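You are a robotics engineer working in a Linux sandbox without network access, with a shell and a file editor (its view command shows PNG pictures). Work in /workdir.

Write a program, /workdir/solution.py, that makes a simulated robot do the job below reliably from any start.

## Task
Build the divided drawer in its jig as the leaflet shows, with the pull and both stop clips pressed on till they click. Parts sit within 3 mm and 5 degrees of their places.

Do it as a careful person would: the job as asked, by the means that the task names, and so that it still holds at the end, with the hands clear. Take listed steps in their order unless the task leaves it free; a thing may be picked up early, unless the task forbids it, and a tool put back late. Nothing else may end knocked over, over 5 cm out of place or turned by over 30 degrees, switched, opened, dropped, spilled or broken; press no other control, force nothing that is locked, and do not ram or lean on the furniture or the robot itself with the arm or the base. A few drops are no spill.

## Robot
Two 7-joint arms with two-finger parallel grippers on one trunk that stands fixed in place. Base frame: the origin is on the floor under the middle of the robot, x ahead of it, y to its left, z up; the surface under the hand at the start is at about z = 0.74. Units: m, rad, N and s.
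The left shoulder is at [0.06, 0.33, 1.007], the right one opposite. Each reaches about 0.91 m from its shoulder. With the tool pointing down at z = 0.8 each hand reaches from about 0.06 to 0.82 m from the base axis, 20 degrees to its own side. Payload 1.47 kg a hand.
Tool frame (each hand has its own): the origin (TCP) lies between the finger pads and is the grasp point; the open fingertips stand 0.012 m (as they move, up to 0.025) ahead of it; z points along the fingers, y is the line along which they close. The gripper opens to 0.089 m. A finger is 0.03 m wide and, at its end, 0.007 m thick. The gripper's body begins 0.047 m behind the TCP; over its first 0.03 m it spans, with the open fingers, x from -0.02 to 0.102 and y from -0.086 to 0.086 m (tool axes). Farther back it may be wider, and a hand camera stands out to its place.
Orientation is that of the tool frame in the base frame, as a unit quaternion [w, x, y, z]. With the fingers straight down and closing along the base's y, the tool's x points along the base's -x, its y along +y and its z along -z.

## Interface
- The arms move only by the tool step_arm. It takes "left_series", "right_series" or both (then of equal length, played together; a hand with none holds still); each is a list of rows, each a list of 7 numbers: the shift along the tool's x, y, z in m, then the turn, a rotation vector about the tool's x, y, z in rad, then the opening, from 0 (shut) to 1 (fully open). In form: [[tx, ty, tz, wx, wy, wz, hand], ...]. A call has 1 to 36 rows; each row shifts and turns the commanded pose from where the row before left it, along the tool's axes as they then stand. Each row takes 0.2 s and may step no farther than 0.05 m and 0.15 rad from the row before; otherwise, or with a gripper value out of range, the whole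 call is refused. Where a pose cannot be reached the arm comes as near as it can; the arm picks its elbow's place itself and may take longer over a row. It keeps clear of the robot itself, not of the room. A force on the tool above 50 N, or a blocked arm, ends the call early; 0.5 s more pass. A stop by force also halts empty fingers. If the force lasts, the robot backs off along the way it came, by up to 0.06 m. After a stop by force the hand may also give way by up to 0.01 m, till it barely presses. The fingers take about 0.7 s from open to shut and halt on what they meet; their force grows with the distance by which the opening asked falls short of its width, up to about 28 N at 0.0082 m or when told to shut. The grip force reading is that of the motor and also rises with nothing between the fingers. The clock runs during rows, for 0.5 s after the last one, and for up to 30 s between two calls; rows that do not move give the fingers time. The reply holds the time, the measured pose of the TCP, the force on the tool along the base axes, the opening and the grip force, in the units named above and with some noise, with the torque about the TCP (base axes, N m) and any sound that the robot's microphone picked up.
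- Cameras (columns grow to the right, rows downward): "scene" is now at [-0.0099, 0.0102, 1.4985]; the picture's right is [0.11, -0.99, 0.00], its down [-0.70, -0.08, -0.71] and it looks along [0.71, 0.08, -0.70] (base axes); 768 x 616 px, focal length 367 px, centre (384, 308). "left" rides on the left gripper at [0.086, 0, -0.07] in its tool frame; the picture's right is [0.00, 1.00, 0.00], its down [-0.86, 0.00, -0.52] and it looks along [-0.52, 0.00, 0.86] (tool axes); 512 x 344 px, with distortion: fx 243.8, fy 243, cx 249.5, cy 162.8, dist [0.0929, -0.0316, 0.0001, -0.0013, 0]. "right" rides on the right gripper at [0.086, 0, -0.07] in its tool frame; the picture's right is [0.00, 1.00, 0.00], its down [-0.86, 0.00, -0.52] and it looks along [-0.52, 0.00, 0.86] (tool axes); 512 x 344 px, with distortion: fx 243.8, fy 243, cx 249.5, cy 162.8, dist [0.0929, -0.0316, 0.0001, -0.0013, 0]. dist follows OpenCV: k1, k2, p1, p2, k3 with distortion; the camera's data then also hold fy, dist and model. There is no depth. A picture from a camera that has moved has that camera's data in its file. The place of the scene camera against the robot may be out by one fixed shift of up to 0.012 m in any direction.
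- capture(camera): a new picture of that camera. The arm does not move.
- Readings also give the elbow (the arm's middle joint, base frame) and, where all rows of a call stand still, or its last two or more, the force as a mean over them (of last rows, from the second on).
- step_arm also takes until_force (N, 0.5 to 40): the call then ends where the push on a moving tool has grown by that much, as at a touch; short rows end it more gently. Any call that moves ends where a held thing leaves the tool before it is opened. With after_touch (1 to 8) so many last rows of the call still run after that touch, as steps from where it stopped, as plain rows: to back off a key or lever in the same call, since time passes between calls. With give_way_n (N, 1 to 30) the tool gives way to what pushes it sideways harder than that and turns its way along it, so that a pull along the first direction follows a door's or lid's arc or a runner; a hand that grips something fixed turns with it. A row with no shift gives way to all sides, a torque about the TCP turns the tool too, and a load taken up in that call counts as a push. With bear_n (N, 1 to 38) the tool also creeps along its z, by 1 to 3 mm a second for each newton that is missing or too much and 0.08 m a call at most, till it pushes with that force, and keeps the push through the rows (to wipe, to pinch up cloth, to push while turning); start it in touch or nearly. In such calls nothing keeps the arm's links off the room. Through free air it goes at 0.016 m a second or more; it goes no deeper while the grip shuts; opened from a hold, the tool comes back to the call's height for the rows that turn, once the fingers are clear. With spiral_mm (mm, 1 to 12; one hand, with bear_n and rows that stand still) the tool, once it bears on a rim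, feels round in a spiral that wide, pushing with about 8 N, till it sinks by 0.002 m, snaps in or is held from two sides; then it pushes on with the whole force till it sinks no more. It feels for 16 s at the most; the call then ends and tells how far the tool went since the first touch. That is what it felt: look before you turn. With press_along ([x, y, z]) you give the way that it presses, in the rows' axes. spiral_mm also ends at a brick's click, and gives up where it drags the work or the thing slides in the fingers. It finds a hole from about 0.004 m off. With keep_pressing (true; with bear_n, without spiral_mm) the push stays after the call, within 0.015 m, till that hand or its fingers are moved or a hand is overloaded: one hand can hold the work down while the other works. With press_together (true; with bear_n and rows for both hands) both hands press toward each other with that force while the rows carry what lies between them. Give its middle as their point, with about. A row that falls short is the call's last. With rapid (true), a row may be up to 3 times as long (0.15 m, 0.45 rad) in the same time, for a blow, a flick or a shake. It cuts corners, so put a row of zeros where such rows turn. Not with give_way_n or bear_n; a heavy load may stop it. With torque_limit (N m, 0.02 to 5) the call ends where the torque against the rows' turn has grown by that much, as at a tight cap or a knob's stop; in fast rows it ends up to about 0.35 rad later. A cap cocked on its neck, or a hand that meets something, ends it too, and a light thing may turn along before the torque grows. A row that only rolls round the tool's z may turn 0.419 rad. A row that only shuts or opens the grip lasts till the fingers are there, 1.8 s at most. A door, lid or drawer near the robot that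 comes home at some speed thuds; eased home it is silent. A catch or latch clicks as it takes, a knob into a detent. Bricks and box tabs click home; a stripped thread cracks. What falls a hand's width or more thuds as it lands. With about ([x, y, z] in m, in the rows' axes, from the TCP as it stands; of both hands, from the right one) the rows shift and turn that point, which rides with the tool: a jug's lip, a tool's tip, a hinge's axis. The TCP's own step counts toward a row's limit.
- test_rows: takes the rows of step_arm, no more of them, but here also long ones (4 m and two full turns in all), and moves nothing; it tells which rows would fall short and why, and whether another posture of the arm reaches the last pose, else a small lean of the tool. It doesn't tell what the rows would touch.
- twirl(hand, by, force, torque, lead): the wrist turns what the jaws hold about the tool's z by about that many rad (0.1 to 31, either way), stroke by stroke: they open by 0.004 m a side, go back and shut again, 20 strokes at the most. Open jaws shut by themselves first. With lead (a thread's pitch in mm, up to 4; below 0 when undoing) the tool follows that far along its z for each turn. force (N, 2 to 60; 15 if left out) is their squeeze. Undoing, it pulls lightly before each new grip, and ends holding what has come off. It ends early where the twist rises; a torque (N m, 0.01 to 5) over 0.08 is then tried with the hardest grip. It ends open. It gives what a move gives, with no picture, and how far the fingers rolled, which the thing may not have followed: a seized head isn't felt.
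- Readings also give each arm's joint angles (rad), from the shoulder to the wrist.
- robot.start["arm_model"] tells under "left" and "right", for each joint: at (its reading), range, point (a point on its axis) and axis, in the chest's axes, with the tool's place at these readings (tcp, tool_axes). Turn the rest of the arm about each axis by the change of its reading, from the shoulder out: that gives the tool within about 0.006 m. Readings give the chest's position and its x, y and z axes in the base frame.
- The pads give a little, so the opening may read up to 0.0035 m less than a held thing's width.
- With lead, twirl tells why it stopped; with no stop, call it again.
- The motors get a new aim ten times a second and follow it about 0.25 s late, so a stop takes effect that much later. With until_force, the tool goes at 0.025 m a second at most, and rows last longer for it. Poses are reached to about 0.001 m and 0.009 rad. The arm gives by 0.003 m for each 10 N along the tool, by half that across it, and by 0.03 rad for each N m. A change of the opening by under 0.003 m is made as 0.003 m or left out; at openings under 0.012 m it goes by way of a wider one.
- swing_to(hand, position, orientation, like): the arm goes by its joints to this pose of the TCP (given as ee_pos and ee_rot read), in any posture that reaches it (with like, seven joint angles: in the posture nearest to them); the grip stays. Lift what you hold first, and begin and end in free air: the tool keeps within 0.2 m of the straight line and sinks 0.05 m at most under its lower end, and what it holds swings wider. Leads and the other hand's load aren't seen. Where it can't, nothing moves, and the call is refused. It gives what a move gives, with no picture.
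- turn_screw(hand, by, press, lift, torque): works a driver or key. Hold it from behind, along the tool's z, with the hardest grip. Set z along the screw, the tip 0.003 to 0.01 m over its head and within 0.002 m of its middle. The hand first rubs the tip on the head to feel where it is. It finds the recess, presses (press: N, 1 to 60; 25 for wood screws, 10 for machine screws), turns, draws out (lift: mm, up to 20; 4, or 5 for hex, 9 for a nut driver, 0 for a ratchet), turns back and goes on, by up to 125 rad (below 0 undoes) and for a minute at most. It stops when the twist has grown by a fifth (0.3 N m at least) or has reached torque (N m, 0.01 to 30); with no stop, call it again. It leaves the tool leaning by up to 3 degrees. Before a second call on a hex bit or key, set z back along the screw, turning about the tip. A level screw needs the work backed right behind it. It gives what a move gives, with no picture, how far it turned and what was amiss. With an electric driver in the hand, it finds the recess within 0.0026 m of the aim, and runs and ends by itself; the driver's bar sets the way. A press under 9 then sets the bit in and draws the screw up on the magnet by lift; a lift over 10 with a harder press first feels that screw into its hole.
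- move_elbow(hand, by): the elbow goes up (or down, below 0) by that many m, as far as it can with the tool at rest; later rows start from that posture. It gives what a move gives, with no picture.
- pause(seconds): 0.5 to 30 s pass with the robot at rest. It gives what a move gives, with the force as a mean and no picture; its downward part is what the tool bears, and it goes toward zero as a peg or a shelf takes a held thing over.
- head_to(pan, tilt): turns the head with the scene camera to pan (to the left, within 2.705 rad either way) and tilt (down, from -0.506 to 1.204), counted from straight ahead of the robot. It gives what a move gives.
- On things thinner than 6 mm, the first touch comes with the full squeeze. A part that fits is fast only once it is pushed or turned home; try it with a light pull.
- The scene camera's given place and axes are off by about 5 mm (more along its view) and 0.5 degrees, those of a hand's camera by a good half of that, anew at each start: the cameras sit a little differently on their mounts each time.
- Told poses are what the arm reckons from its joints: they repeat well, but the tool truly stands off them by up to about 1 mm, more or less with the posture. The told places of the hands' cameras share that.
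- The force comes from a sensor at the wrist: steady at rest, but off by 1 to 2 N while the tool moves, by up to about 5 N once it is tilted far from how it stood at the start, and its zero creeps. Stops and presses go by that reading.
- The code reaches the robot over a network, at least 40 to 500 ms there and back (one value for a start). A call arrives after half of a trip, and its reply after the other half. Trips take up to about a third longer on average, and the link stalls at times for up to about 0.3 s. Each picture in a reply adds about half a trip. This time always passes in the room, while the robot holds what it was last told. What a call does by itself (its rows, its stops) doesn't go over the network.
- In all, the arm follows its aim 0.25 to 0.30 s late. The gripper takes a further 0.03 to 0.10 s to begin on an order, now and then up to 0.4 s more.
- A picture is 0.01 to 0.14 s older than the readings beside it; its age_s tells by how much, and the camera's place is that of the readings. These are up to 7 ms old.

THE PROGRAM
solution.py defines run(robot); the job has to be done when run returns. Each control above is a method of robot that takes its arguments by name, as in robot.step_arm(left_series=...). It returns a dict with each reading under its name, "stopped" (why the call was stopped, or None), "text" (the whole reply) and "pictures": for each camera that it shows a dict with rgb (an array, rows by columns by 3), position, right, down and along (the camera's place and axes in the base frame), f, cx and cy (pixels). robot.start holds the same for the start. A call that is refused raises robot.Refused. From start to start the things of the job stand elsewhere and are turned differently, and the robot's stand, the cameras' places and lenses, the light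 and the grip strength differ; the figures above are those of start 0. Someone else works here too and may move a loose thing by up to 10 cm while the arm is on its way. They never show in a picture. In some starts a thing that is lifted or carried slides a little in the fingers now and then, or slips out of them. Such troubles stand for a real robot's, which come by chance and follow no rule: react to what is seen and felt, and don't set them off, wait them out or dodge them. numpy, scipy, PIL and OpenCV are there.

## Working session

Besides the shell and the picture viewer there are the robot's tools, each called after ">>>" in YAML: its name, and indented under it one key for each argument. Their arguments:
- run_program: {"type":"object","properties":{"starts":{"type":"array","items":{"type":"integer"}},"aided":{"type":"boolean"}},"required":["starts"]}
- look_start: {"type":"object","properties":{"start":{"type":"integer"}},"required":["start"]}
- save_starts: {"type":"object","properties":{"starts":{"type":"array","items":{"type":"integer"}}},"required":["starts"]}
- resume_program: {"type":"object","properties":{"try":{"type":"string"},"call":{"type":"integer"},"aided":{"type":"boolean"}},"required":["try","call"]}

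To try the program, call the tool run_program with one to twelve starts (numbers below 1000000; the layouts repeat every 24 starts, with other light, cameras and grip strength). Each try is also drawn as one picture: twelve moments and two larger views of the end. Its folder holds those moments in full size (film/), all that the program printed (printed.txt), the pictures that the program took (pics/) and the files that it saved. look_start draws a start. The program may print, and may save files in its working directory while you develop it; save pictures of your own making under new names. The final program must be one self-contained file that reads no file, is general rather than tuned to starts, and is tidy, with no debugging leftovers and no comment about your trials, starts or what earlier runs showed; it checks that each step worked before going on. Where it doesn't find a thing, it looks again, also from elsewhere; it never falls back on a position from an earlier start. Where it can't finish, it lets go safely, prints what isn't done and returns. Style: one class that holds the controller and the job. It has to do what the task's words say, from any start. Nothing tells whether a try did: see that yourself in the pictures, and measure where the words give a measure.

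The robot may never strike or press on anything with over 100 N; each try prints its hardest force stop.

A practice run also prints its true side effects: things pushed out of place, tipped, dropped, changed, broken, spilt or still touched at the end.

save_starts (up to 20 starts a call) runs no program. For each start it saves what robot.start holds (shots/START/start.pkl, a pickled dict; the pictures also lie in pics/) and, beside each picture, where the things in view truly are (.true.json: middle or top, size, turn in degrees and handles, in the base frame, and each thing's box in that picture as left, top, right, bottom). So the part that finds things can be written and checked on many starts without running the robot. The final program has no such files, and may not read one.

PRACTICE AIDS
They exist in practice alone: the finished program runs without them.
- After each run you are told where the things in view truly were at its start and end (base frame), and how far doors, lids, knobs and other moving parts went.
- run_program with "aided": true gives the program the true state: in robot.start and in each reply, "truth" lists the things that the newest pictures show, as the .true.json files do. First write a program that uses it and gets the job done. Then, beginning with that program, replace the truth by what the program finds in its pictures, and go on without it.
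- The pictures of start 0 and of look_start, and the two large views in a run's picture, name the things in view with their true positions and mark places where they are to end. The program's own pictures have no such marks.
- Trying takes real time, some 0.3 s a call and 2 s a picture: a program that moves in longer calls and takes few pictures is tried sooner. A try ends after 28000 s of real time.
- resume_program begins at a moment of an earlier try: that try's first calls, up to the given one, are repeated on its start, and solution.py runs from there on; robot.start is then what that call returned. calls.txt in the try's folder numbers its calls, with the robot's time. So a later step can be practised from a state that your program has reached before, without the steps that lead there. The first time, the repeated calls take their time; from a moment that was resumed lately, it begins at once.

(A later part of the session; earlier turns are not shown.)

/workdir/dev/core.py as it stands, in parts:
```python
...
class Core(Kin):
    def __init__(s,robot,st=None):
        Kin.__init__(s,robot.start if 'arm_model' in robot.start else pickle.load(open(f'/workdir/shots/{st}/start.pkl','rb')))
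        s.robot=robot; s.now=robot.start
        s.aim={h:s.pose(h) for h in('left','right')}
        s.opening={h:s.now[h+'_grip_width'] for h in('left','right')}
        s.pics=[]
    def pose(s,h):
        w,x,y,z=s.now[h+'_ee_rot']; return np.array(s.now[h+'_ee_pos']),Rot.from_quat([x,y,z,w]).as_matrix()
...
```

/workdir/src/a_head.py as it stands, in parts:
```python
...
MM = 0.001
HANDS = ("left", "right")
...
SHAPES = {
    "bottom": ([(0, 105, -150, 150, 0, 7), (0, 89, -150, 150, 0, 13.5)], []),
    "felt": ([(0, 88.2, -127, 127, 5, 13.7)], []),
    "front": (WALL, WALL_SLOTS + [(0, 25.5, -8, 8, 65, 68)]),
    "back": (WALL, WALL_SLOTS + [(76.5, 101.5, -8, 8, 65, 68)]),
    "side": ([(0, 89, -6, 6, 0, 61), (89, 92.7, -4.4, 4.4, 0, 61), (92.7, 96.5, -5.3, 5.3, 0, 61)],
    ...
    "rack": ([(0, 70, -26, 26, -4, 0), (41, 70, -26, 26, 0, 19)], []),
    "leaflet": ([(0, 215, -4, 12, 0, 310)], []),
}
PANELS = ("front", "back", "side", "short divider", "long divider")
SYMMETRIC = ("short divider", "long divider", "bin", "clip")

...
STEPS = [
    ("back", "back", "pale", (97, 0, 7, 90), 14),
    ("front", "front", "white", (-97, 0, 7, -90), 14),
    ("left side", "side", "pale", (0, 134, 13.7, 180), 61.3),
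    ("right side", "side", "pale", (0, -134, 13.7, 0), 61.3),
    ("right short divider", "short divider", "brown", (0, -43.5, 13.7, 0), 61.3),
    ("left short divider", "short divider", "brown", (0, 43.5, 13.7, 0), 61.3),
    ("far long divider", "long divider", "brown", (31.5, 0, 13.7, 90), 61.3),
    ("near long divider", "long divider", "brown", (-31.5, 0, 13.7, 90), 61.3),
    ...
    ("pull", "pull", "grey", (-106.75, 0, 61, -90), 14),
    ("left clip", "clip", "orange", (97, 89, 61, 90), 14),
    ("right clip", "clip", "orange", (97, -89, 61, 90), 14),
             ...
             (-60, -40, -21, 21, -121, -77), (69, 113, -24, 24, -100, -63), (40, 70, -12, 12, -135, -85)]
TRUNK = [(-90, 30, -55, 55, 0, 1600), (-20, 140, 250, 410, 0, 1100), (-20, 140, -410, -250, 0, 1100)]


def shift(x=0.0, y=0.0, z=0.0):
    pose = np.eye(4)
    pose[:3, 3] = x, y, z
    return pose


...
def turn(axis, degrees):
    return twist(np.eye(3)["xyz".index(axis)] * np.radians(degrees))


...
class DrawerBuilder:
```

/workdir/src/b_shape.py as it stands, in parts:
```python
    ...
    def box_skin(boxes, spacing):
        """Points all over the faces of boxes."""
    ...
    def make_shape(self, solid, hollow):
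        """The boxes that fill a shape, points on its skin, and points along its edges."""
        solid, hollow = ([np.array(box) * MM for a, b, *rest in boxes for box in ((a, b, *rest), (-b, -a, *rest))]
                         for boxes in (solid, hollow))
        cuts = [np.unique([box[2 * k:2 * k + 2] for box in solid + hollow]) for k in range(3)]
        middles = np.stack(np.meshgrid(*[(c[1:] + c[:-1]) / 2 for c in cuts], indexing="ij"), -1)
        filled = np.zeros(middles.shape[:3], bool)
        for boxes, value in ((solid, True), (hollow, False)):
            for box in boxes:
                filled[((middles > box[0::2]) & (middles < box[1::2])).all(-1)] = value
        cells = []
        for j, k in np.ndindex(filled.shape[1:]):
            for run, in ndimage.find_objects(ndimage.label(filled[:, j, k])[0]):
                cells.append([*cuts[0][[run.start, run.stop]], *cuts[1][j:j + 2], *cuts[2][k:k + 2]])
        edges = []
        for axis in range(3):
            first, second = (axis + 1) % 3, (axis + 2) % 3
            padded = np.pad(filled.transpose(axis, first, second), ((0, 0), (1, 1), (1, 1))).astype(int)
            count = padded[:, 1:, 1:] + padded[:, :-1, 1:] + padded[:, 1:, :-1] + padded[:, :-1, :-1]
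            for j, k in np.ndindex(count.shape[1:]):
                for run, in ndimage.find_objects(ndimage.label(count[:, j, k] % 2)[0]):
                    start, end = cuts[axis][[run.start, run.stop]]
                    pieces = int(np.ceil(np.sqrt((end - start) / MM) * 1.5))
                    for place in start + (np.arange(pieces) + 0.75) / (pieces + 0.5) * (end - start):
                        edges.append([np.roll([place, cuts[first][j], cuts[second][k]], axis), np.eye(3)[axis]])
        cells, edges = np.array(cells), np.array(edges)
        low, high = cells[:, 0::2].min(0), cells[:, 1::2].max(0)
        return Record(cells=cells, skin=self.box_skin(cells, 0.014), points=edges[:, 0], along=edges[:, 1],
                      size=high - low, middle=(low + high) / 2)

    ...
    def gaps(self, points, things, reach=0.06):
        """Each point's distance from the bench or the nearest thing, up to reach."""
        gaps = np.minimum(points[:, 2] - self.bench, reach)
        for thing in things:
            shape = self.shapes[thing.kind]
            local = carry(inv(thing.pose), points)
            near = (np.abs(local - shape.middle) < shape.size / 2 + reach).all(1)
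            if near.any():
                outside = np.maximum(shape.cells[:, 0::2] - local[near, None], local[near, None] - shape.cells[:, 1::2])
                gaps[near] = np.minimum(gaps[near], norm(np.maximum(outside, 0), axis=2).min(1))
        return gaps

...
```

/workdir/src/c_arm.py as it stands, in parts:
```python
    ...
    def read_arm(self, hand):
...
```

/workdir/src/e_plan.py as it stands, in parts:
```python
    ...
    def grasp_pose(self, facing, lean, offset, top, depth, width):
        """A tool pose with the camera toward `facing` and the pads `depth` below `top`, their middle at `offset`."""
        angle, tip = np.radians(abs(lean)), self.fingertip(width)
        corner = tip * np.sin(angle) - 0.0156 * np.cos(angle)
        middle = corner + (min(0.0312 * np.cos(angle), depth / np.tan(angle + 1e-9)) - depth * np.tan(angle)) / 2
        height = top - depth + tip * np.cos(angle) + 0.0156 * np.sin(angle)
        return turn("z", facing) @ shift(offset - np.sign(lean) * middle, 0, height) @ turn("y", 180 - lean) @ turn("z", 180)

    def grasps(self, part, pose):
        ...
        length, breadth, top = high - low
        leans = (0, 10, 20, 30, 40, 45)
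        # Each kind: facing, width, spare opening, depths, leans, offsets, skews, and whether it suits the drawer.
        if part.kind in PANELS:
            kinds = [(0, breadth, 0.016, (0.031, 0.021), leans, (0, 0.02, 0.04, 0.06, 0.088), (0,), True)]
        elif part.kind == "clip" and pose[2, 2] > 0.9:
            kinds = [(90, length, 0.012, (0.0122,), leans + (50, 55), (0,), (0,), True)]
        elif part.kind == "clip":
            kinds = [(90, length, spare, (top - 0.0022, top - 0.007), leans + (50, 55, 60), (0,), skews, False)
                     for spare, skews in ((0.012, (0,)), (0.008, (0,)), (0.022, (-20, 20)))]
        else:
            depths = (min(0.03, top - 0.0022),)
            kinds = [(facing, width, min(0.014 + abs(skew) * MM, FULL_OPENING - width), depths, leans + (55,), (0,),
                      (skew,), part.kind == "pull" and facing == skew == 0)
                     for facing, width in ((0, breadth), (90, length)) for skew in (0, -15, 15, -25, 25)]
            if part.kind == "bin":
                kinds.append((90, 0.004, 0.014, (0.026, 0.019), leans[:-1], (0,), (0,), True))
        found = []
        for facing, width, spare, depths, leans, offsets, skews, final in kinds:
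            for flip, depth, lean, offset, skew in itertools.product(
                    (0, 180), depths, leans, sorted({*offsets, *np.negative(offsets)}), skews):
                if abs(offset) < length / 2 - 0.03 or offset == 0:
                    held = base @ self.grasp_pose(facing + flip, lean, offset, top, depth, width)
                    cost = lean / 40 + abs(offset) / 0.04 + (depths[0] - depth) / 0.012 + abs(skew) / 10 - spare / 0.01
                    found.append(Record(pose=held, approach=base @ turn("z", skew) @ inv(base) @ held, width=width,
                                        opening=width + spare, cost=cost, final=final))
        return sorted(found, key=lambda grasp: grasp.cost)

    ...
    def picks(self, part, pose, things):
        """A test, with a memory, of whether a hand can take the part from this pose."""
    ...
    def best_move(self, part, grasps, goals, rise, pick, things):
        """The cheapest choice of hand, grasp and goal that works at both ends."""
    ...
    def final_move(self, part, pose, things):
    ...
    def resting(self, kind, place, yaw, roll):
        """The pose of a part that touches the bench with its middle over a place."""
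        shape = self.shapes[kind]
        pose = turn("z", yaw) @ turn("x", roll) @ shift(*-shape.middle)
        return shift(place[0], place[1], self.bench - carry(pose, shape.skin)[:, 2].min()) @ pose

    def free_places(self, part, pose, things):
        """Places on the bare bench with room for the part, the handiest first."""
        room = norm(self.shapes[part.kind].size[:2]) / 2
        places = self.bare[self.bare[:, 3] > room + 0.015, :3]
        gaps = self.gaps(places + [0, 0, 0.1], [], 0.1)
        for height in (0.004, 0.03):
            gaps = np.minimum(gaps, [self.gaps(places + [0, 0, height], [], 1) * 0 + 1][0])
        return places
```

```bash
cd /workdir; python3 - <<'EOF'
s=open('src/a_head.py').read()
s=s.replace('''    "leaflet": ([(0, 215, -4, 12, 0, 310)], []),
''','''    "leaflet": ([(0, 215, -4, 12, 0, 310)], []),
    "bench": ([(0, 2000, -2000, 2000, -500, 0)], []),
    "trunk": ([(0, 50, -80, 20, 0, 850), (255, 405, -15, 135, 0, 330)], []),
''')
s=s.replace('''TRUNK = [(-90, 30, -55, 55, 0, 1600), (-20, 140, 250, 410, 0, 1100), (-20, 140, -410, -250, 0, 1100)]
''','')
open('src/a_head.py','w').write(s)
s=open('src/b_shape.py').read()
s=s.replace('''        """Each point's distance from the bench or the nearest thing, up to reach."""
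        gaps = np.minimum(points[:, 2] - self.bench, reach)''','''        """Each point's distance from the nearest of the things, up to reach."""
        gaps = np.full(len(points), reach)''')
s=s.replace('''skin=self.box_skin(cells, 0.014)''','''skin=self.box_skin(cells, max(0.014, (high - low).max() / 25))''')
s=s.replace('''        return Record(cells=cells, skin=self.box_skin(cells, max(0.014, (high - low).max() / 25)), points=edges[:, 0], along=edges[:, 1],
                      size=high - low, middle=(low + high) / 2)''','''        return Record(cells=cells, skin=self.box_skin(cells, max(0.014, (high - low).max() / 25)),
                      points=edges[:, 0], along=edges[:, 1], size=high - low, middle=(low + high) / 2)''')
open('src/b_shape.py','w').write(s)
s=open('src/e_plan.py').read()
s=s.replace('''@ turn("y", 180 - lean) @ turn("z", 180)''','''@ turn("y", -lean) @ turn("x", 180)''')
s=s[:s.index('    def free_places')]+'''    def free_places(self, part, things):
        """Places on the bare bench with room for the part: roomy ones between the arms first."""
        room = norm(self.shapes[part.kind].size[:2]) / 2
        places = np.c_[self.bare[:, :2], np.full(len(self.bare), self.bench + 0.004)]
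        gaps = self.gaps(places, [thing for thing in things if thing.kind != "bench"], 0.09)
        spare = np.minimum(gaps, self.bare[:, 2]) - room
        between = (self.arms["left"].shoulder + self.arms["right"].shoulder)[:2] / 2 + [0.45, 0]
        chosen = []
        for k in np.argsort(norm(places[:, :2] - between, axis=1) - 4 * np.minimum(spare, 0.04)):
            if spare[k] > 0.01 and all(norm(places[k] - other) > 0.06 for other in chosen):
                chosen.append(places[k])
        return chosen[:24]

    def set_down(self, part, pose, places, rolls, onward, things):
        """A move to one of the places, such that `onward` finds a further move from there."""
        pick = self.picks(part, pose, things)
        ends = [self.resting(part.kind, (0, 0), 0, roll) for roll in rolls]
        grasps = [grasp for grasp in self.grasps(part, pose) if any((end @ grasp.pose)[2, 2] < -0.49 for end in ends)]
        grasps = list(itertools.islice(
            (grasp for grasp in grasps if any(pick(hand, grasp) is not None for hand in HANDS)), 12))
        for place in places if grasps else []:
            goals = []
            for yaw in range(0, 360, 30):
                then = onward(place, yaw)
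                goals += [Record(pose=self.resting(part.kind, place, yaw, roll), slant=0,
                                 rest=self.resting(part.kind, place, yaw, rolls[0]),
                                 cost=then.cost + abs(roll - rolls[0]) / 15) for roll in rolls if then]
            move = self.best_move(part, grasps, goals, 0.03, pick, things)
            if move:
                return move
        return None

    def next_move(self, part, things, direct=True):
        """The part's next move: into the drawer, or else to where, and how, it can go on from."""
        things = [thing for thing in things if thing.name != part.name]
        move = direct and self.final_move(part, part.pose, things)
        if move:
            return move
        places, finals = self.free_places(part, things), {}
        roll = np.degrees(np.arctan2(part.pose[2, 1], part.pose[2, 2]))
        rolls = (0,) if abs(roll) < 20 else np.sign(roll) * np.array([0, 10, 20])

        def finish(place, yaw):
            key = (*place, yaw % (180 if part.kind in SYMMETRIC else 360))
            if key not in finals:
                finals[key] = self.final_move(part, self.resting(part.kind, place, yaw, 0), things)
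            return finals[key]

        def stand_up(place, yaw):
            return self.set_down(part, self.resting(part.kind, place, yaw, roll), places, rolls, finish, things)

        move = self.set_down(part, part.pose, places, rolls, finish, things)
        if move or abs(roll) < 20:
            return move
        return self.set_down(part, part.pose, places, (roll,), stand_up, things)

'''
open('src/e_plan.py','w').write(s)
EOF
cat > dev/build.py <<'EOF'
import glob,sys
def source(): return ''.join(open(f).read() for f in sorted(glob.glob('/workdir/src/*.py')))
def load():
    g={'__name__':'drawer'}; src=source(); open('/workdir/dev/whole.py','w').write(src); exec(compile(src,'/workdir/dev/whole.py','exec'),g); return g
EOF
cat > dev/truth.py <<'EOF'
import json,pickle,glob,numpy as np
def layout(st):
    out={}
    for f in sorted(glob.glob(f'/workdir/shots/{st}/pics/*.true.json')):
        for t in json.load(open(f))['things']: out[(t['name'],tuple(t['centre']))]=t
    return list(out.values())
EOF
python3 - <<'EOF'
import sys; sys.path.insert(0,'/workdir/dev')
from truth import *
for st in range(24):
    L=layout(st); J=np.array([t for t in L if t['name']=='drawer bottom'][0]['centre'])
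    print(st,len(L),J[:2],' '.join('%s(%.0f,%.0f,%.0f)'%(t['name'].split()[1][0],(t['centre'][0]-J[0])*1e3,(t['centre'][1]-J[1])*1e3,t['yaw']) for t in L if t['name'] in('drawer bin','stop clip','edge pull','drawer leaflet')))
EOF
```

```text
0 15 [0.61 0.08] b(75,-529,77) b(-66,-411,-123) b(249,-353,173) c(129,-305,-97) c(-165,-375,-120) p(-181,-124,45)
1 16 [ 0.41 -0.02] b(275,-243,40) b(53,-513,75) b(-28,-447,94) c(-178,-94,96) c(279,-408,151) p(-170,-443,143) l(271,99,-90)
2 15 [ 0.66 -0.02] b(157,-281,-113) b(-132,-408,-179) b(221,-408,86) c(-28,-468,-41) c(-180,-159,50) p(-152,-233,-108)
3 16 [0.46 0.03] b(70,-422,43) b(261,-434,59) b(-83,-428,40) c(-78,-185,70) c(-175,-218,-91) p(-177,-450,149) l(328,-85,-85)
4 15 [0.61 0.03] b(231,-159,37) b(89,-496,-86) b(232,-328,-80) c(-155,-128,-87) c(-142,-60,64) p(-155,-229,-169)
5 15 [ 0.66 -0.02] b(54,-517,-20) b(-168,-227,45) b(70,-405,143) c(-197,-342,40) c(-146,-122,-139) p(183,-388,-157)
6 16 [ 0.51 -0.02] b(246,-223,135) b(340,-371,150) b(-157,-329,99) c(151,-413,-168) c(-200,-124,-21) p(-149,-221,177) l(341,75,-93)
7 16 [0.46 0.03] b(193,-397,79) b(-159,-432,-17) b(36,-403,-94) c(-43,-436,-36) c(-132,-232,79) p(30,-550,156) l(271,-95,-81)
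8 15 [0.71 0.08] b(188,-439,-57) b(-159,-224,79) b(-51,-422,14) c(147,-160,-169) c(-89,-499,-83) p(-167,-417,-65)Traceback (most recent call last):
  File "<stdin>", line 4, in <module>
IndexError: list index out of range
```

```bash
cd /workdir; ls shots | tr '\n' ' '; ls shots/9/pics; python3 - <<'EOF'
import sys; sys.path.insert(0,'/workdir/dev')
from truth import *
for st in range(9,24):
    L=layout(st); b=[t for t in L if t['name']=='drawer bottom']
    J=np.array(b[0]['centre']) if b else np.array([t for t in L if t['name']=='drawer front'][0]['centre'])+[.01,-.415,0]
    print(st,len(L),J[:2],' '.join('%s(%.0f,%.0f,%.0f)'%(t['name'].split()[1][0],(t['centre'][0]-J[0])*1e3,(t['centre'][1]-J[1])*1e3,t['yaw']) for t in L if t['name'] in('drawer bin','stop clip','edge pull','drawer leaflet')))
EOF
```

```text
0 1 10 11 12 13 14 15 16 17 18 19 2 20 21 22 23 24 25 26 27 3 4 5 6 7 8 9 000_left.json
000_left.png
000_left.true.json
000_right.json
000_right.png
000_right.true.json
000_scene.json
000_scene.png
000_scene.true.json
9 14 [ 0.71 -0.07] b(183,-256,84) b(-160,-303,175) b(198,-414,-143) c(135,-502,-106) c(-27,-183,79) p(-160,-490,-161)
10 16 [ 0.46 -0.07] b(62,-503,71) b(300,-239,-20) b(-55,-421,-11) c(180,-284,159) c(-180,55,-58) p(-167,-161,134) l(333,128,-84)
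11 14 [ 0.71 -0.07] b(75,-405,-49) b(-83,-440,92) b(131,-510,-158) c(81,-179,89) c(-176,-278,-164) p(-164,-423,88)
12 15 [ 0.66 -0.02] b(184,-434,-154) b(-95,-547,56) b(-100,-388,-139) c(-145,-167,-14) c(-205,-267,0) p(-186,-438,-89)
13 15 [0.71 0.03] b(161,-496,-37) b(-42,-445,-98) b(83,-403,-2) c(-141,29,143) c(-172,-41,-130) p(-145,-466,-180)
14 16 [0.46 0.03] b(163,-211,106) b(209,-353,-68) b(76,-498,-35) c(-149,-236,160) c(-69,-440,-85) p(-187,-403,-129) l(261,60,-91)
15 14 [0.71 0.08] b(-78,-480,-86) b(132,-377,179) b(41,-545,120) c(-170,-64,-110) c(-200,-181,-157) p(156,-479,23)
16 15 [0.66 0.08] b(229,-373,85) b(130,-515,98) b(154,-307,-82) c(-183,-113,160) c(-116,-499,121) p(-101,-433,75)
17 15 [ 0.66 -0.12] b(178,-230,-68) b(42,-431,138) b(187,-371,-57) c(-175,-202,32) c(-143,-136,-170) p(-85,-372,-13)
18 15 [ 0.66 -0.12] b(265,-220,176) b(94,-394,177) b(214,-468,-163) c(-11,-180,86) c(-142,-158,105) p(-159,-333,-12)
19 15 [ 0.71 -0.02] b(164,-159,111) b(-81,-417,114) b(200,-306,-143) c(-191,-386,-143) c(-180,-226,-9) p(99,-432,19)
20 15 [0.56 0.03] b(177,-485,73) b(230,-212,-53) b(255,-372,109) c(98,-440,50) c(-184,-493,-13) p(-166,-396,-36)
21 14 [ 0.66 -0.02] b(168,-262,71) b(-177,-200,170) b(-103,-410,64) c(87,-181,-105) c(-190,-402,-79) p(60,-425,-104)
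22 15 [0.46 0.03] b(183,-329,-59) b(191,-537,-71) b(-6,-424,-12) c(-193,34,-45) c(-42,-535,124) p(-158,-445,-51)
23 15 [ 0.61 -0.07] b(178,-367,-65) b(-184,-186,15) b(150,-488,-7) c(-188,-40,-41) c(-90,-371,18) p(-73,-495,-32)
```

```bash
cd /workdir; cat > src/aa_init.py <<'EOF'
    """The controller of both arms, and the job."""

    def __init__(self, robot):
        self.robot = robot
        self.now = robot.start
        self.arms = {hand: self.read_arm(hand) for hand in HANDS}
        self.aim = {hand: self.tool(hand) for hand in HANDS}
        self.opening = {hand: self.width(hand) for hand in HANDS}
        self.mounts = {camera: np.eye(4) for camera in HANDS + ("scene",)}
        self.shapes = {kind: self.make_shape(*boxes) for kind, boxes in SHAPES.items()}
        self.skins = {}
        self.bench = 0.74
        self.bare = None
        self.jig = None
        self.fixtures = []
        self.add_fixture("bench", shift(z=self.bench))
        self.add_fixture("trunk", shift(z=self.bench) @ turn("z", -90))
        self.parts = [Record(name=name, kind=kind, colour=colour, drop=drop * MM, pose=None, hand=None, grip=None,
                             place=shift(x * MM, y * MM, z * MM) @ turn("z", yaw), done=False)
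                      for name, kind, colour, (x, y, z, yaw), drop in STEPS]

    def add_fixture(self, kind, pose):
        self.fixtures.append(Record(name=kind, kind=kind, pose=pose, hand=None))
        return self.fixtures[-1]

    # ------------------------------------------------------------------ readings

    def tool(self, hand):
        w, x, y, z = self.now[hand + "_ee_rot"]
        pose = shift(*self.now[hand + "_ee_pos"])
        pose[:3, :3] = Rotation.from_quat([x, y, z, w]).as_matrix()
        return pose

    def joints(self, hand):
        return np.array(self.now[hand + "_joint angles"])

    def width(self, hand):
        return self.now[hand + "_grip_width"]

EOF
mv src/a_head.py src/a0_head.py; mv src/aa_init.py src/a1_init.py
python3 - <<'EOF'
s=open('/workdir/src/e_plan.py').read()
s=s.replace('''            kinds = [(90, length, spare, (top - 0.0022, top - 0.007), leans + (50, 55, 60), (0,), skews, False)
                     for spare, skews in ((0.012, (0,)), (0.008, (0,)), (0.022, (-20, 20)))]
''','''            kinds = [(90, length, 0.012, (top - 0.003, top - 0.008), leans + (50, 55, 60), (0,), (0,), False),
                     (0, breadth, 0.008, (top - 0.0025,), leans, (0, 0.004, 0.008), (0,), False),
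                     (90, length, 0.022, (top - 0.003,), leans, (0,), (-20, 20), False)]
''')
s=s.replace('''                if abs(offset) < length / 2 - 0.03 or offset == 0:''','''                if abs(offset) < max(length / 2 - 0.03, 0.01):''')
open('/workdir/src/e_plan.py','w').write(s)
EOF
cat > dev/plan_test.py <<'EOF'
import sys,time; sys.path.insert(0,'/workdir/dev')
from truth import *; import build
globals().update(build.load())
def from_truth(b,t):
    kind=t['name'].replace('drawer ','').replace('stop ','').replace('edge ','')
    c=np.array(t['centre']); yaw=t['yaw']
    if kind=='clip': return kind,shift(*c)@turn('z',yaw)@turn('x',t['tilt'])@shift(z=-0.014)
    if kind in('back','side'): yaw+=180
    return kind,shift(c[0],c[1],t['foot_top_z'][0])@turn('z',yaw)
def setup(b,L):
    J=np.array([t for t in L if t['name']=='drawer front'][0]['centre'])+[.01,-.415,0]; J[2]=.74
    b.jig=b.add_fixture('jig',shift(*J)); b.add_fixture('bottom',shift(*J)); b.add_fixture('felt',shift(*J))
    lf=[t for t in L if t['name']=='drawer leaflet']
    c,yaw=(lf[0]['centre'],lf[0]['yaw']) if lf else (J+[.28,0.05,0],-90)
    b.add_fixture('leaflet',shift(c[0],c[1],.74)@turn('z',yaw)@shift(y=-.0965)@turn('x',-29))
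    pool=[from_truth(b,t) for t in L if t['name'] not in('drawer leaflet','drawer bottom')]
    for p in b.parts:
        c=[i for i,(k,T) in enumerate(pool) if k==p.kind]
        key={'left side':lambda T:-T[1,3],'right short divider':lambda T:T[1,3],'far long divider':lambda T:T[1,3],'left clip':lambda T:-T[1,3]}.get(p.name,lambda T:0)
        i=min(c,key=lambda i:key(pool[i][1])); p.pose=pool.pop(i)[1]
        if p.kind in PANELS: b.add_fixture('rack',p.pose.copy())
    g=np.array([(x,y) for x in np.arange(-.24,.38,.01) for y in np.arange(-.68,.7,.01)])
    b.bare=np.c_[g+J[:2],np.minimum(np.minimum(g[:,0]+.24,.38-g[:,0]),np.minimum(g[:,1]+.68,.7-g[:,1]))]
def describe(b,p,m):
    T=p.pose@m.grasp.approach; G=m.goal.pose@m.grasp.pose
    ln=lambda T:int(round(np.degrees(np.arccos(-T[2,2]))*np.sign(T[2,0]+1e-9)))
    s=f"{m.hand[0].upper()}{ln(T)}"
    if p.kind in PANELS:
        o=(m.grasp.pose[:3,3]+0.015*m.grasp.pose[:3,2])[0]
        if abs(o)>.012:s+=f"o{o*1e3:.0f}"
    if not np.allclose(m.grasp.approach,m.grasp.pose): s+='skew'
    if m.goal.slant: s+=f"s{m.goal.slant}"
    if not m.final: s+=f">{ln(G)}w{m.grasp.width*1e3:.0f}@{(G-b.jig.pose)[0,3]*1e3:.0f},{(G-b.jig.pose)[1,3]*1e3:.0f}"
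    return s
if __name__=='drawer' or True:
  if len(sys.argv)>1 and sys.argv[0].endswith('plan_test.py'):
    for st in map(int,sys.argv[1:]):
        b=DrawerBuilder(Record(start=pickle.load(open(f'/workdir/shots/{st}/start.pkl','rb')))); setup(b,layout(st)); out=[];t0=time.time()
        for p in b.parts:
            o=[]
            for k in range(4):
                m=b.next_move(p,b.things())
                if not m: o.append('NONE'); break
                o.append(describe(b,p,m))
                if m.final: break
                p.pose=m.goal.rest
            p.pose=b.jig.pose@p.place; out.append('+'.join(o))
        print(st,b.jig.pose[:2,3].round(2),'%.0fs'%(time.time()-t0),' '.join(out),flush=True)
EOF
timeout 560 python3 dev/plan_test.py 1 10 0 2 8 9
```

```text
1 [ 0.41 -0.02] 427s L0 L0 R0 R0 L0 R0 L0 L0 R0 R0 R0 L30skew>30w50@185,-190+R0 NONE NONE
```

```bash
cd /workdir; ls; ls src dev runs; wc -l src/*.py; cat src/a0_head.py src/a1_init.py
```

```text
dev
pics
runs
shots
solution.py
src
start0
dev:
__pycache__
a.png
b.png
body.py
build.py
c.png
cal005.npy
core.py
d.png
grid.py
kin.py
lib0.py
m.py
m0.png
m1.png
mont.py
plan_test.py
t.py
truth.py
vis0.py
whole.py

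runs:
002_start1
004_start1
005_start1
006_start1
007_start13
008_start13
009_start1
010_start1
011_start10
011_start20
011_start3
011_start6

src:
a0_head.py
a1_init.py
b_shape.py
c_arm.py
e_plan.py
   99 src/a0_head.py
   39 src/a1_init.py
   84 src/b_shape.py
   61 src/c_arm.py
  191 src/e_plan.py
  474 total
"""Builds the divided drawer in its jig, with two arms, three cameras and the sense of touch.

Poses are 4 x 4 matrices in the base frame and lengths are metres, except in the tables of boxes,
which are in millimetres. A part's frame has its origin in the middle of its foot, x along its
length and z up. The jig's frame lies on the bench under the middle of the drawer, x to the back.
"""
import itertools
from types import SimpleNamespace as Record

import cv2
import numpy as np
from numpy.linalg import inv, norm
from scipy import ndimage
from scipy.optimize import least_squares
from scipy.spatial.transform import Rotation

MM = 0.001
HANDS = ("left", "right")
FULL_OPENING = 0.0888

# Boxes are (x from, x to, y from, y to, z from, z to) and count for both signs of x.
# A shape is its solid boxes less its hollow ones.
WALL = [(0, 150, -8, 8, 0, 68)]
WALL_SLOTS = [(39.1, 47.9, 0, 8, 0, 68), (129.3, 138.7, 4, 8, 0, 68), (128.3, 139.7, 0, 4, 0, 68)]
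SHAPES = {
    "bottom": ([(0, 105, -150, 150, 0, 7), (0, 89, -150, 150, 0, 13.5)], []),
    "felt": ([(0, 88.2, -127, 127, 5, 13.7)], []),
    "front": (WALL, WALL_SLOTS + [(0, 25.5, -8, 8, 65, 68)]),
    "back": (WALL, WALL_SLOTS + [(76.5, 101.5, -8, 8, 65, 68)]),
    "side": ([(0, 89, -6, 6, 0, 61), (89, 92.7, -4.4, 4.4, 0, 61), (92.7, 96.5, -5.3, 5.3, 0, 61)],
             [(27.1, 35.9, 1.2, 6, 0, 61)]),
    "short divider": ([(0, 96, -4, 4, 0, 42)], [(26.75, 36.25, -4, 4, 20, 42)]),
    "long divider": ([(0, 132, -4, 4, 0, 42)], [(38.75, 48.25, -4, 4, 0, 22)]),
    "bin": ([(0, 38, -25, 25, 0, 44)], [(2, 35.5, -22.5, 22.5, 2.5, 44)]),
    "pull": ([(0, 25, -21, 21, 0, 14)], [(0, 25, 1.5, 18, 0, 11), (0, 25, -18, -1.5, 0, 11)]),
    "clip": ([(0, 12, -11.5, 11.5, 0, 14), (0, 12, -4, 4, 14, 28)], [(0, 12, -8.5, 8.5, 0, 11)]),
    "jig": ([(0, 121, -166, 166, 0, 5), (56, 121, 151, 166, 0, 21), (56, 121, -166, -151, 0, 21),
             (106, 121, 81, 166, 0, 21), (106, 121, -166, -81, 0, 21)], []),
    "rack": ([(0, 70, -26, 26, -4, 0), (41, 70, -26, 26, 0, 19)], []),
    "leaflet": ([(0, 215, -4, 12, 0, 310)], []),
    "bench": ([(0, 2000, -2000, 2000, -500, 0)], []),
    "trunk": ([(0, 50, -80, 20, 0, 850), (255, 405, -15, 135, 0, 330)], []),
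}
PANELS = ("front", "back", "side", "short divider", "long divider")
SYMMETRIC = ("short divider", "long divider", "bin", "clip")

# The leaflet's steps: name, shape, colour, place in the jig (mm, mm, mm, degrees), and how far
# the part has to go down (mm) from where it first meets the others.
STEPS = [
    ("back", "back", "pale", (97, 0, 7, 90), 14),
    ("front", "front", "white", (-97, 0, 7, -90), 14),
    ("left side", "side", "pale", (0, 134, 13.7, 180), 61.3),
    ("right side", "side", "pale", (0, -134, 13.7, 0), 61.3),
    ("right short divider", "short divider", "brown", (0, -43.5, 13.7, 0), 61.3),
    ("left short divider", "short divider", "brown", (0, 43.5, 13.7, 0), 61.3),
    ("far long divider", "long divider", "brown", (31.5, 0, 13.7, 90), 61.3),
    ("near long divider", "long divider", "brown", (-31.5, 0, 13.7, 90), 61.3),
    ("green bin", "bin", "green", (62.2, 87.7, 13.7, 90), 61.3),
    ("yellow bin", "bin", "yellow", (62.2, 0, 13.7, 90), 61.3),
    ("blue bin", "bin", "blue", (62.2, -87.7, 13.7, 90), 61.3),
    ("pull", "pull", "grey", (-106.75, 0, 61, -90), 14),
    ("left clip", "clip", "orange", (97, 89, 61, 90), 14),
    ("right clip", "clip", "orange", (97, -89, 61, 90), 14),
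]

# What lies behind the fingers, in the tool's frame: palm, body, wrist, plug, camera and its stalk.
HAND_BODY = [(-25, 35, -55, 55, -60, -44), (-41, 41, -55, 55, -150, -58), (-41, 41, -41, 41, -240, -150),
             (-60, -40, -21, 21, -121, -77), (69, 113, -24, 24, -100, -63), (40, 70, -12, 12, -135, -85)]


def shift(x=0.0, y=0.0, z=0.0):
    pose = np.eye(4)
    pose[:3, 3] = x, y, z
    return pose


def twist(vector):
    pose = np.eye(4)
    pose[:3, :3] = cv2.Rodrigues(np.asarray(vector, float))[0]
    return pose


def turn(axis, degrees):
    return twist(np.eye(3)["xyz".index(axis)] * np.radians(degrees))


def rotation_vector(pose):
    return Rotation.from_matrix(pose[:3, :3]).as_rotvec()


def carry(pose, points):
    return points @ np.swapaxes(pose[..., :3, :3], -1, -2) + pose[..., None, :3, 3]


def heading(pose):
    return np.degrees(np.arctan2(pose[1, 0], pose[0, 0]))


class DrawerBuilder:
    """The controller of both arms, and the job."""

    def __init__(self, robot):
        self.robot = robot
        self.now = robot.start
        self.arms = {hand: self.read_arm(hand) for hand in HANDS}
        self.aim = {hand: self.tool(hand) for hand in HANDS}
        self.opening = {hand: self.width(hand) for hand in HANDS}
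        self.mounts = {camera: np.eye(4) for camera in HANDS + ("scene",)}
        self.shapes = {kind: self.make_shape(*boxes) for kind, boxes in SHAPES.items()}
        self.skins = {}
        self.bench = 0.74
        self.bare = None
        self.jig = None
        self.fixtures = []
        self.add_fixture("bench", shift(z=self.bench))
        self.add_fixture("trunk", shift(z=self.bench) @ turn("z", -90))
        self.parts = [Record(name=name, kind=kind, colour=colour, drop=drop * MM, pose=None, hand=None, grip=None,
                             place=shift(x * MM, y * MM, z * MM) @ turn("z", yaw), done=False)
                      for name, kind, colour, (x, y, z, yaw), drop in STEPS]

    def add_fixture(self, kind, pose):
        self.fixtures.append(Record(name=kind, kind=kind, pose=pose, hand=None))
        return self.fixtures[-1]

    # ------------------------------------------------------------------ readings

    def tool(self, hand):
        w, x, y, z = self.now[hand + "_ee_rot"]
        pose = shift(*self.now[hand + "_ee_pos"])
        pose[:3, :3] = Rotation.from_quat([x, y, z, w]).as_matrix()
        return pose

    def joints(self, hand):
        return np.array(self.now[hand + "_joint angles"])

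    def width(self, hand):
        return self.now[hand + "_grip_width"]
```

```bash
cd /workdir; cat src/b_shape.py src/c_arm.py
```

```text
    # ------------------------------------------------------------------ shapes and room

    @staticmethod
    def box_skin(boxes, spacing):
        """Points all over the faces of boxes."""
        points = []
        for box in boxes:
            lines = [np.linspace(a, b, int((b - a) / spacing) + 2) for a, b in box.reshape(3, 2)]
            grid = np.stack(np.meshgrid(*lines, indexing="ij"), -1).reshape(-1, 3)
            points.append(grid[((grid == box[0::2]) | (grid == box[1::2])).any(1)])
        return np.vstack(points)

    def make_shape(self, solid, hollow):
        """The boxes that fill a shape, points on its skin, and points along its edges."""
        solid, hollow = ([np.array(box) * MM for a, b, *rest in boxes for box in ((a, b, *rest), (-b, -a, *rest))]
                         for boxes in (solid, hollow))
        cuts = [np.unique([box[2 * k:2 * k + 2] for box in solid + hollow]) for k in range(3)]
        middles = np.stack(np.meshgrid(*[(c[1:] + c[:-1]) / 2 for c in cuts], indexing="ij"), -1)
        filled = np.zeros(middles.shape[:3], bool)
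        for boxes, value in ((solid, True), (hollow, False)):
            for box in boxes:
                filled[((middles > box[0::2]) & (middles < box[1::2])).all(-1)] = value
        cells = []
        for j, k in np.ndindex(filled.shape[1:]):
            for run, in ndimage.find_objects(ndimage.label(filled[:, j, k])[0]):
                cells.append([*cuts[0][[run.start, run.stop]], *cuts[1][j:j + 2], *cuts[2][k:k + 2]])
        edges = []
        for axis in range(3):
            first, second = (axis + 1) % 3, (axis + 2) % 3
            padded = np.pad(filled.transpose(axis, first, second), ((0, 0), (1, 1), (1, 1))).astype(int)
            count = padded[:, 1:, 1:] + padded[:, :-1, 1:] + padded[:, 1:, :-1] + padded[:, :-1, :-1]
            for j, k in np.ndindex(count.shape[1:]):
                for run, in ndimage.find_objects(ndimage.label(count[:, j, k] % 2)[0]):
                    start, end = cuts[axis][[run.start, run.stop]]
                    pieces = int(np.ceil(np.sqrt((end - start) / MM) * 1.5))
                    for place in start + (np.arange(pieces) + 0.75) / (pieces + 0.5) * (end - start):
                        edges.append([np.roll([place, cuts[first][j], cuts[second][k]], axis), np.eye(3)[axis]])
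        cells, edges = np.array(cells), np.array(edges)
        low, high = cells[:, 0::2].min(0), cells[:, 1::2].max(0)
        return Record(cells=cells, skin=self.box_skin(cells, max(0.014, (high - low).max() / 25)),
                      points=edges[:, 0], along=edges[:, 1], size=high - low, middle=(low + high) / 2)

    @staticmethod
    def fingertip(opening):
        """How far the fingertips stand ahead of the TCP."""
        return np.sqrt(0.055 ** 2 - (opening / 2 - 0.009) ** 2) - 0.0299

    def finger_boxes(self, opening):
        tip, half = self.fingertip(opening) / MM, opening / 2 / MM
        boxes = [(-15.6, 15.6, half, half + 7, tip - 38, tip), (-9.5, 9.5, half, half + 13, tip - 40, tip - 9),
                 (-10, 10, half, half + 19, tip - 60, tip - 37), (-10, 10, half, half + 33, -45, -25),
                 (-12, 12, 10, min(half + 52, 87), -60, -32)]
        return np.array([box for a, b, c, d, e, f in boxes for box in ((a, b, c, d, e, f), (a, b, -d, -c, e, f))]) * MM

    def hand_skin(self, opening):
        key = round(opening / MM)
        if key not in self.skins:
            self.skins[key] = np.vstack([self.box_skin(self.finger_boxes(key * MM), 0.008),
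                                         self.box_skin(np.array(HAND_BODY) * MM, 0.014)])
        return self.skins[key]

    def things(self):
        """All that stands on the bench, as far as it is known."""
        return [thing for thing in self.fixtures + self.parts if thing.pose is not None and thing.hand is None]

    def gaps(self, points, things, reach=0.06):
        """Each point's distance from the nearest of the things, up to reach."""
        gaps = np.full(len(points), reach)
        for thing in things:
            shape = self.shapes[thing.kind]
            local = carry(inv(thing.pose), points)
            near = (np.abs(local - shape.middle) < shape.size / 2 + reach).all(1)
            if near.any():
                outside = np.maximum(shape.cells[:, 0::2] - local[near, None], local[near, None] - shape.cells[:, 1::2])
                gaps[near] = np.minimum(gaps[near], norm(np.maximum(outside, 0), axis=2).min(1))
        return gaps

    def is_clear(self, hand, joints, tool, points, things, margin):
        """Whether the forearm, and these points that ride with the tool, keep off the things."""
        pivots = self.forward(hand, joints)[1]
        arm = np.vstack([np.linspace(pivots[3], pivots[4], 8), pivots[6]])
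        return (self.gaps(carry(tool, points), things, 2 * margin).min() >= margin
                and self.gaps(arm, things, 0.07).min() >= 0.06)

    # ------------------------------------------------------------------ kinematics

    def read_arm(self, hand):
        start = self.robot.start
        model = start["arm_model"][hand]
        chest = shift(*start["chest position"])
        chest[:3, :3] = np.transpose(start["chest axes"])
        tool = shift(*model["tcp"])
        tool[:3, :3] = Rotation.from_matrix(np.transpose(model["tool_axes"])).as_matrix()
        tool = chest @ tool
        points, axes = carry(chest, np.array(model["point"])), np.array(model["axis"]) @ chest[:3, :3].T
        wrist = carry(inv(tool), points)[4]
        return Record(at=np.array(model["at"]), limits=np.transpose(model["range"]) + [[0.09], [-0.09]], tool=tool,
                      points=points, axes=axes / norm(axes, axis=1, keepdims=True), shoulder=points[0],
                      length=-wrist[2], offset=norm(wrist[:2]),
                      span=norm(points[3] - points[0]) + norm(points[4] - points[3]) - 0.011)

    def forward(self, hand, joints):
        """The tool's pose, and a point on each joint's axis and its direction."""
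        arm = self.arms[hand]
        spin, offset, points, axes = np.eye(3), np.zeros(3), np.empty((7, 3)), np.empty((7, 3))
        for k in range(7):
            points[k], axes[k] = spin @ arm.points[k] + offset, spin @ arm.axes[k]
            spin = spin @ cv2.Rodrigues(arm.axes[k] * (joints[k] - arm.at[k]))[0]
            offset = points[k] - spin @ arm.points[k]
        whole = shift(*offset)
        whole[:3, :3] = spin
        return whole @ arm.tool, points, axes

    def slack(self, hand, tool):
        """How much farther the arm could comfortably stretch."""
        arm = self.arms[hand]
        flange = tool[:3, 3] - arm.length * tool[:3, 2] - arm.shoulder
        ahead = flange @ tool[:3, 2]
        return arm.span - np.hypot(ahead, norm(flange - ahead * tool[:3, 2]) - arm.offset)

    def solve(self, hand, tool, seed=None):
        """Joint angles for a pose with the elbow as upright as may be, or None."""
        arm = self.arms[hand]
        low, high = arm.limits
        if self.slack(hand, tool) < -0.003:
            return None
        if seed is None:
            flange = tool[:3, 3] - arm.length * tool[:3, 2] - arm.shoulder
            seed = np.array([-np.arctan2(flange[1], flange[0]), 0.3, 0, 1.5, 0, 1, 0])
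            rest = inv(self.forward(hand, seed)[0]) @ tool
            seed[6] = -np.arctan2(rest[1, 0] - rest[0, 1], rest[0, 0] + rest[1, 1])
        joints = np.clip(seed, low, high)
        for _ in range(60):
            now, points, axes = self.forward(hand, joints)
            error = np.r_[tool[:3, 3] - now[:3, 3], 0.3 * rotation_vector(tool @ inv(now)), -0.003 * joints[2]]
            slopes = np.vstack([np.cross(axes, now[:3, 3] - points).T, 0.3 * axes.T, 0.003 * np.eye(7)[2]])
            for _ in range(2):
                step = np.linalg.solve(slopes.T @ slopes + 1e-5 * np.eye(7), slopes.T @ error)
                slopes[:, ((joints <= low) & (step < 0)) | ((joints >= high) & (step > 0))] = 0
            joints = np.clip(joints + step / max(1, np.abs(step).max() / 0.3), low, high)
            if np.abs(step).max() < 0.002:
                break
        easy = abs(joints[2]) < 0.9 and abs(joints[4]) < 2 and 0.2 < joints[5] < 2.4
        return joints if easy and norm(error[:6]) < MM else None
```

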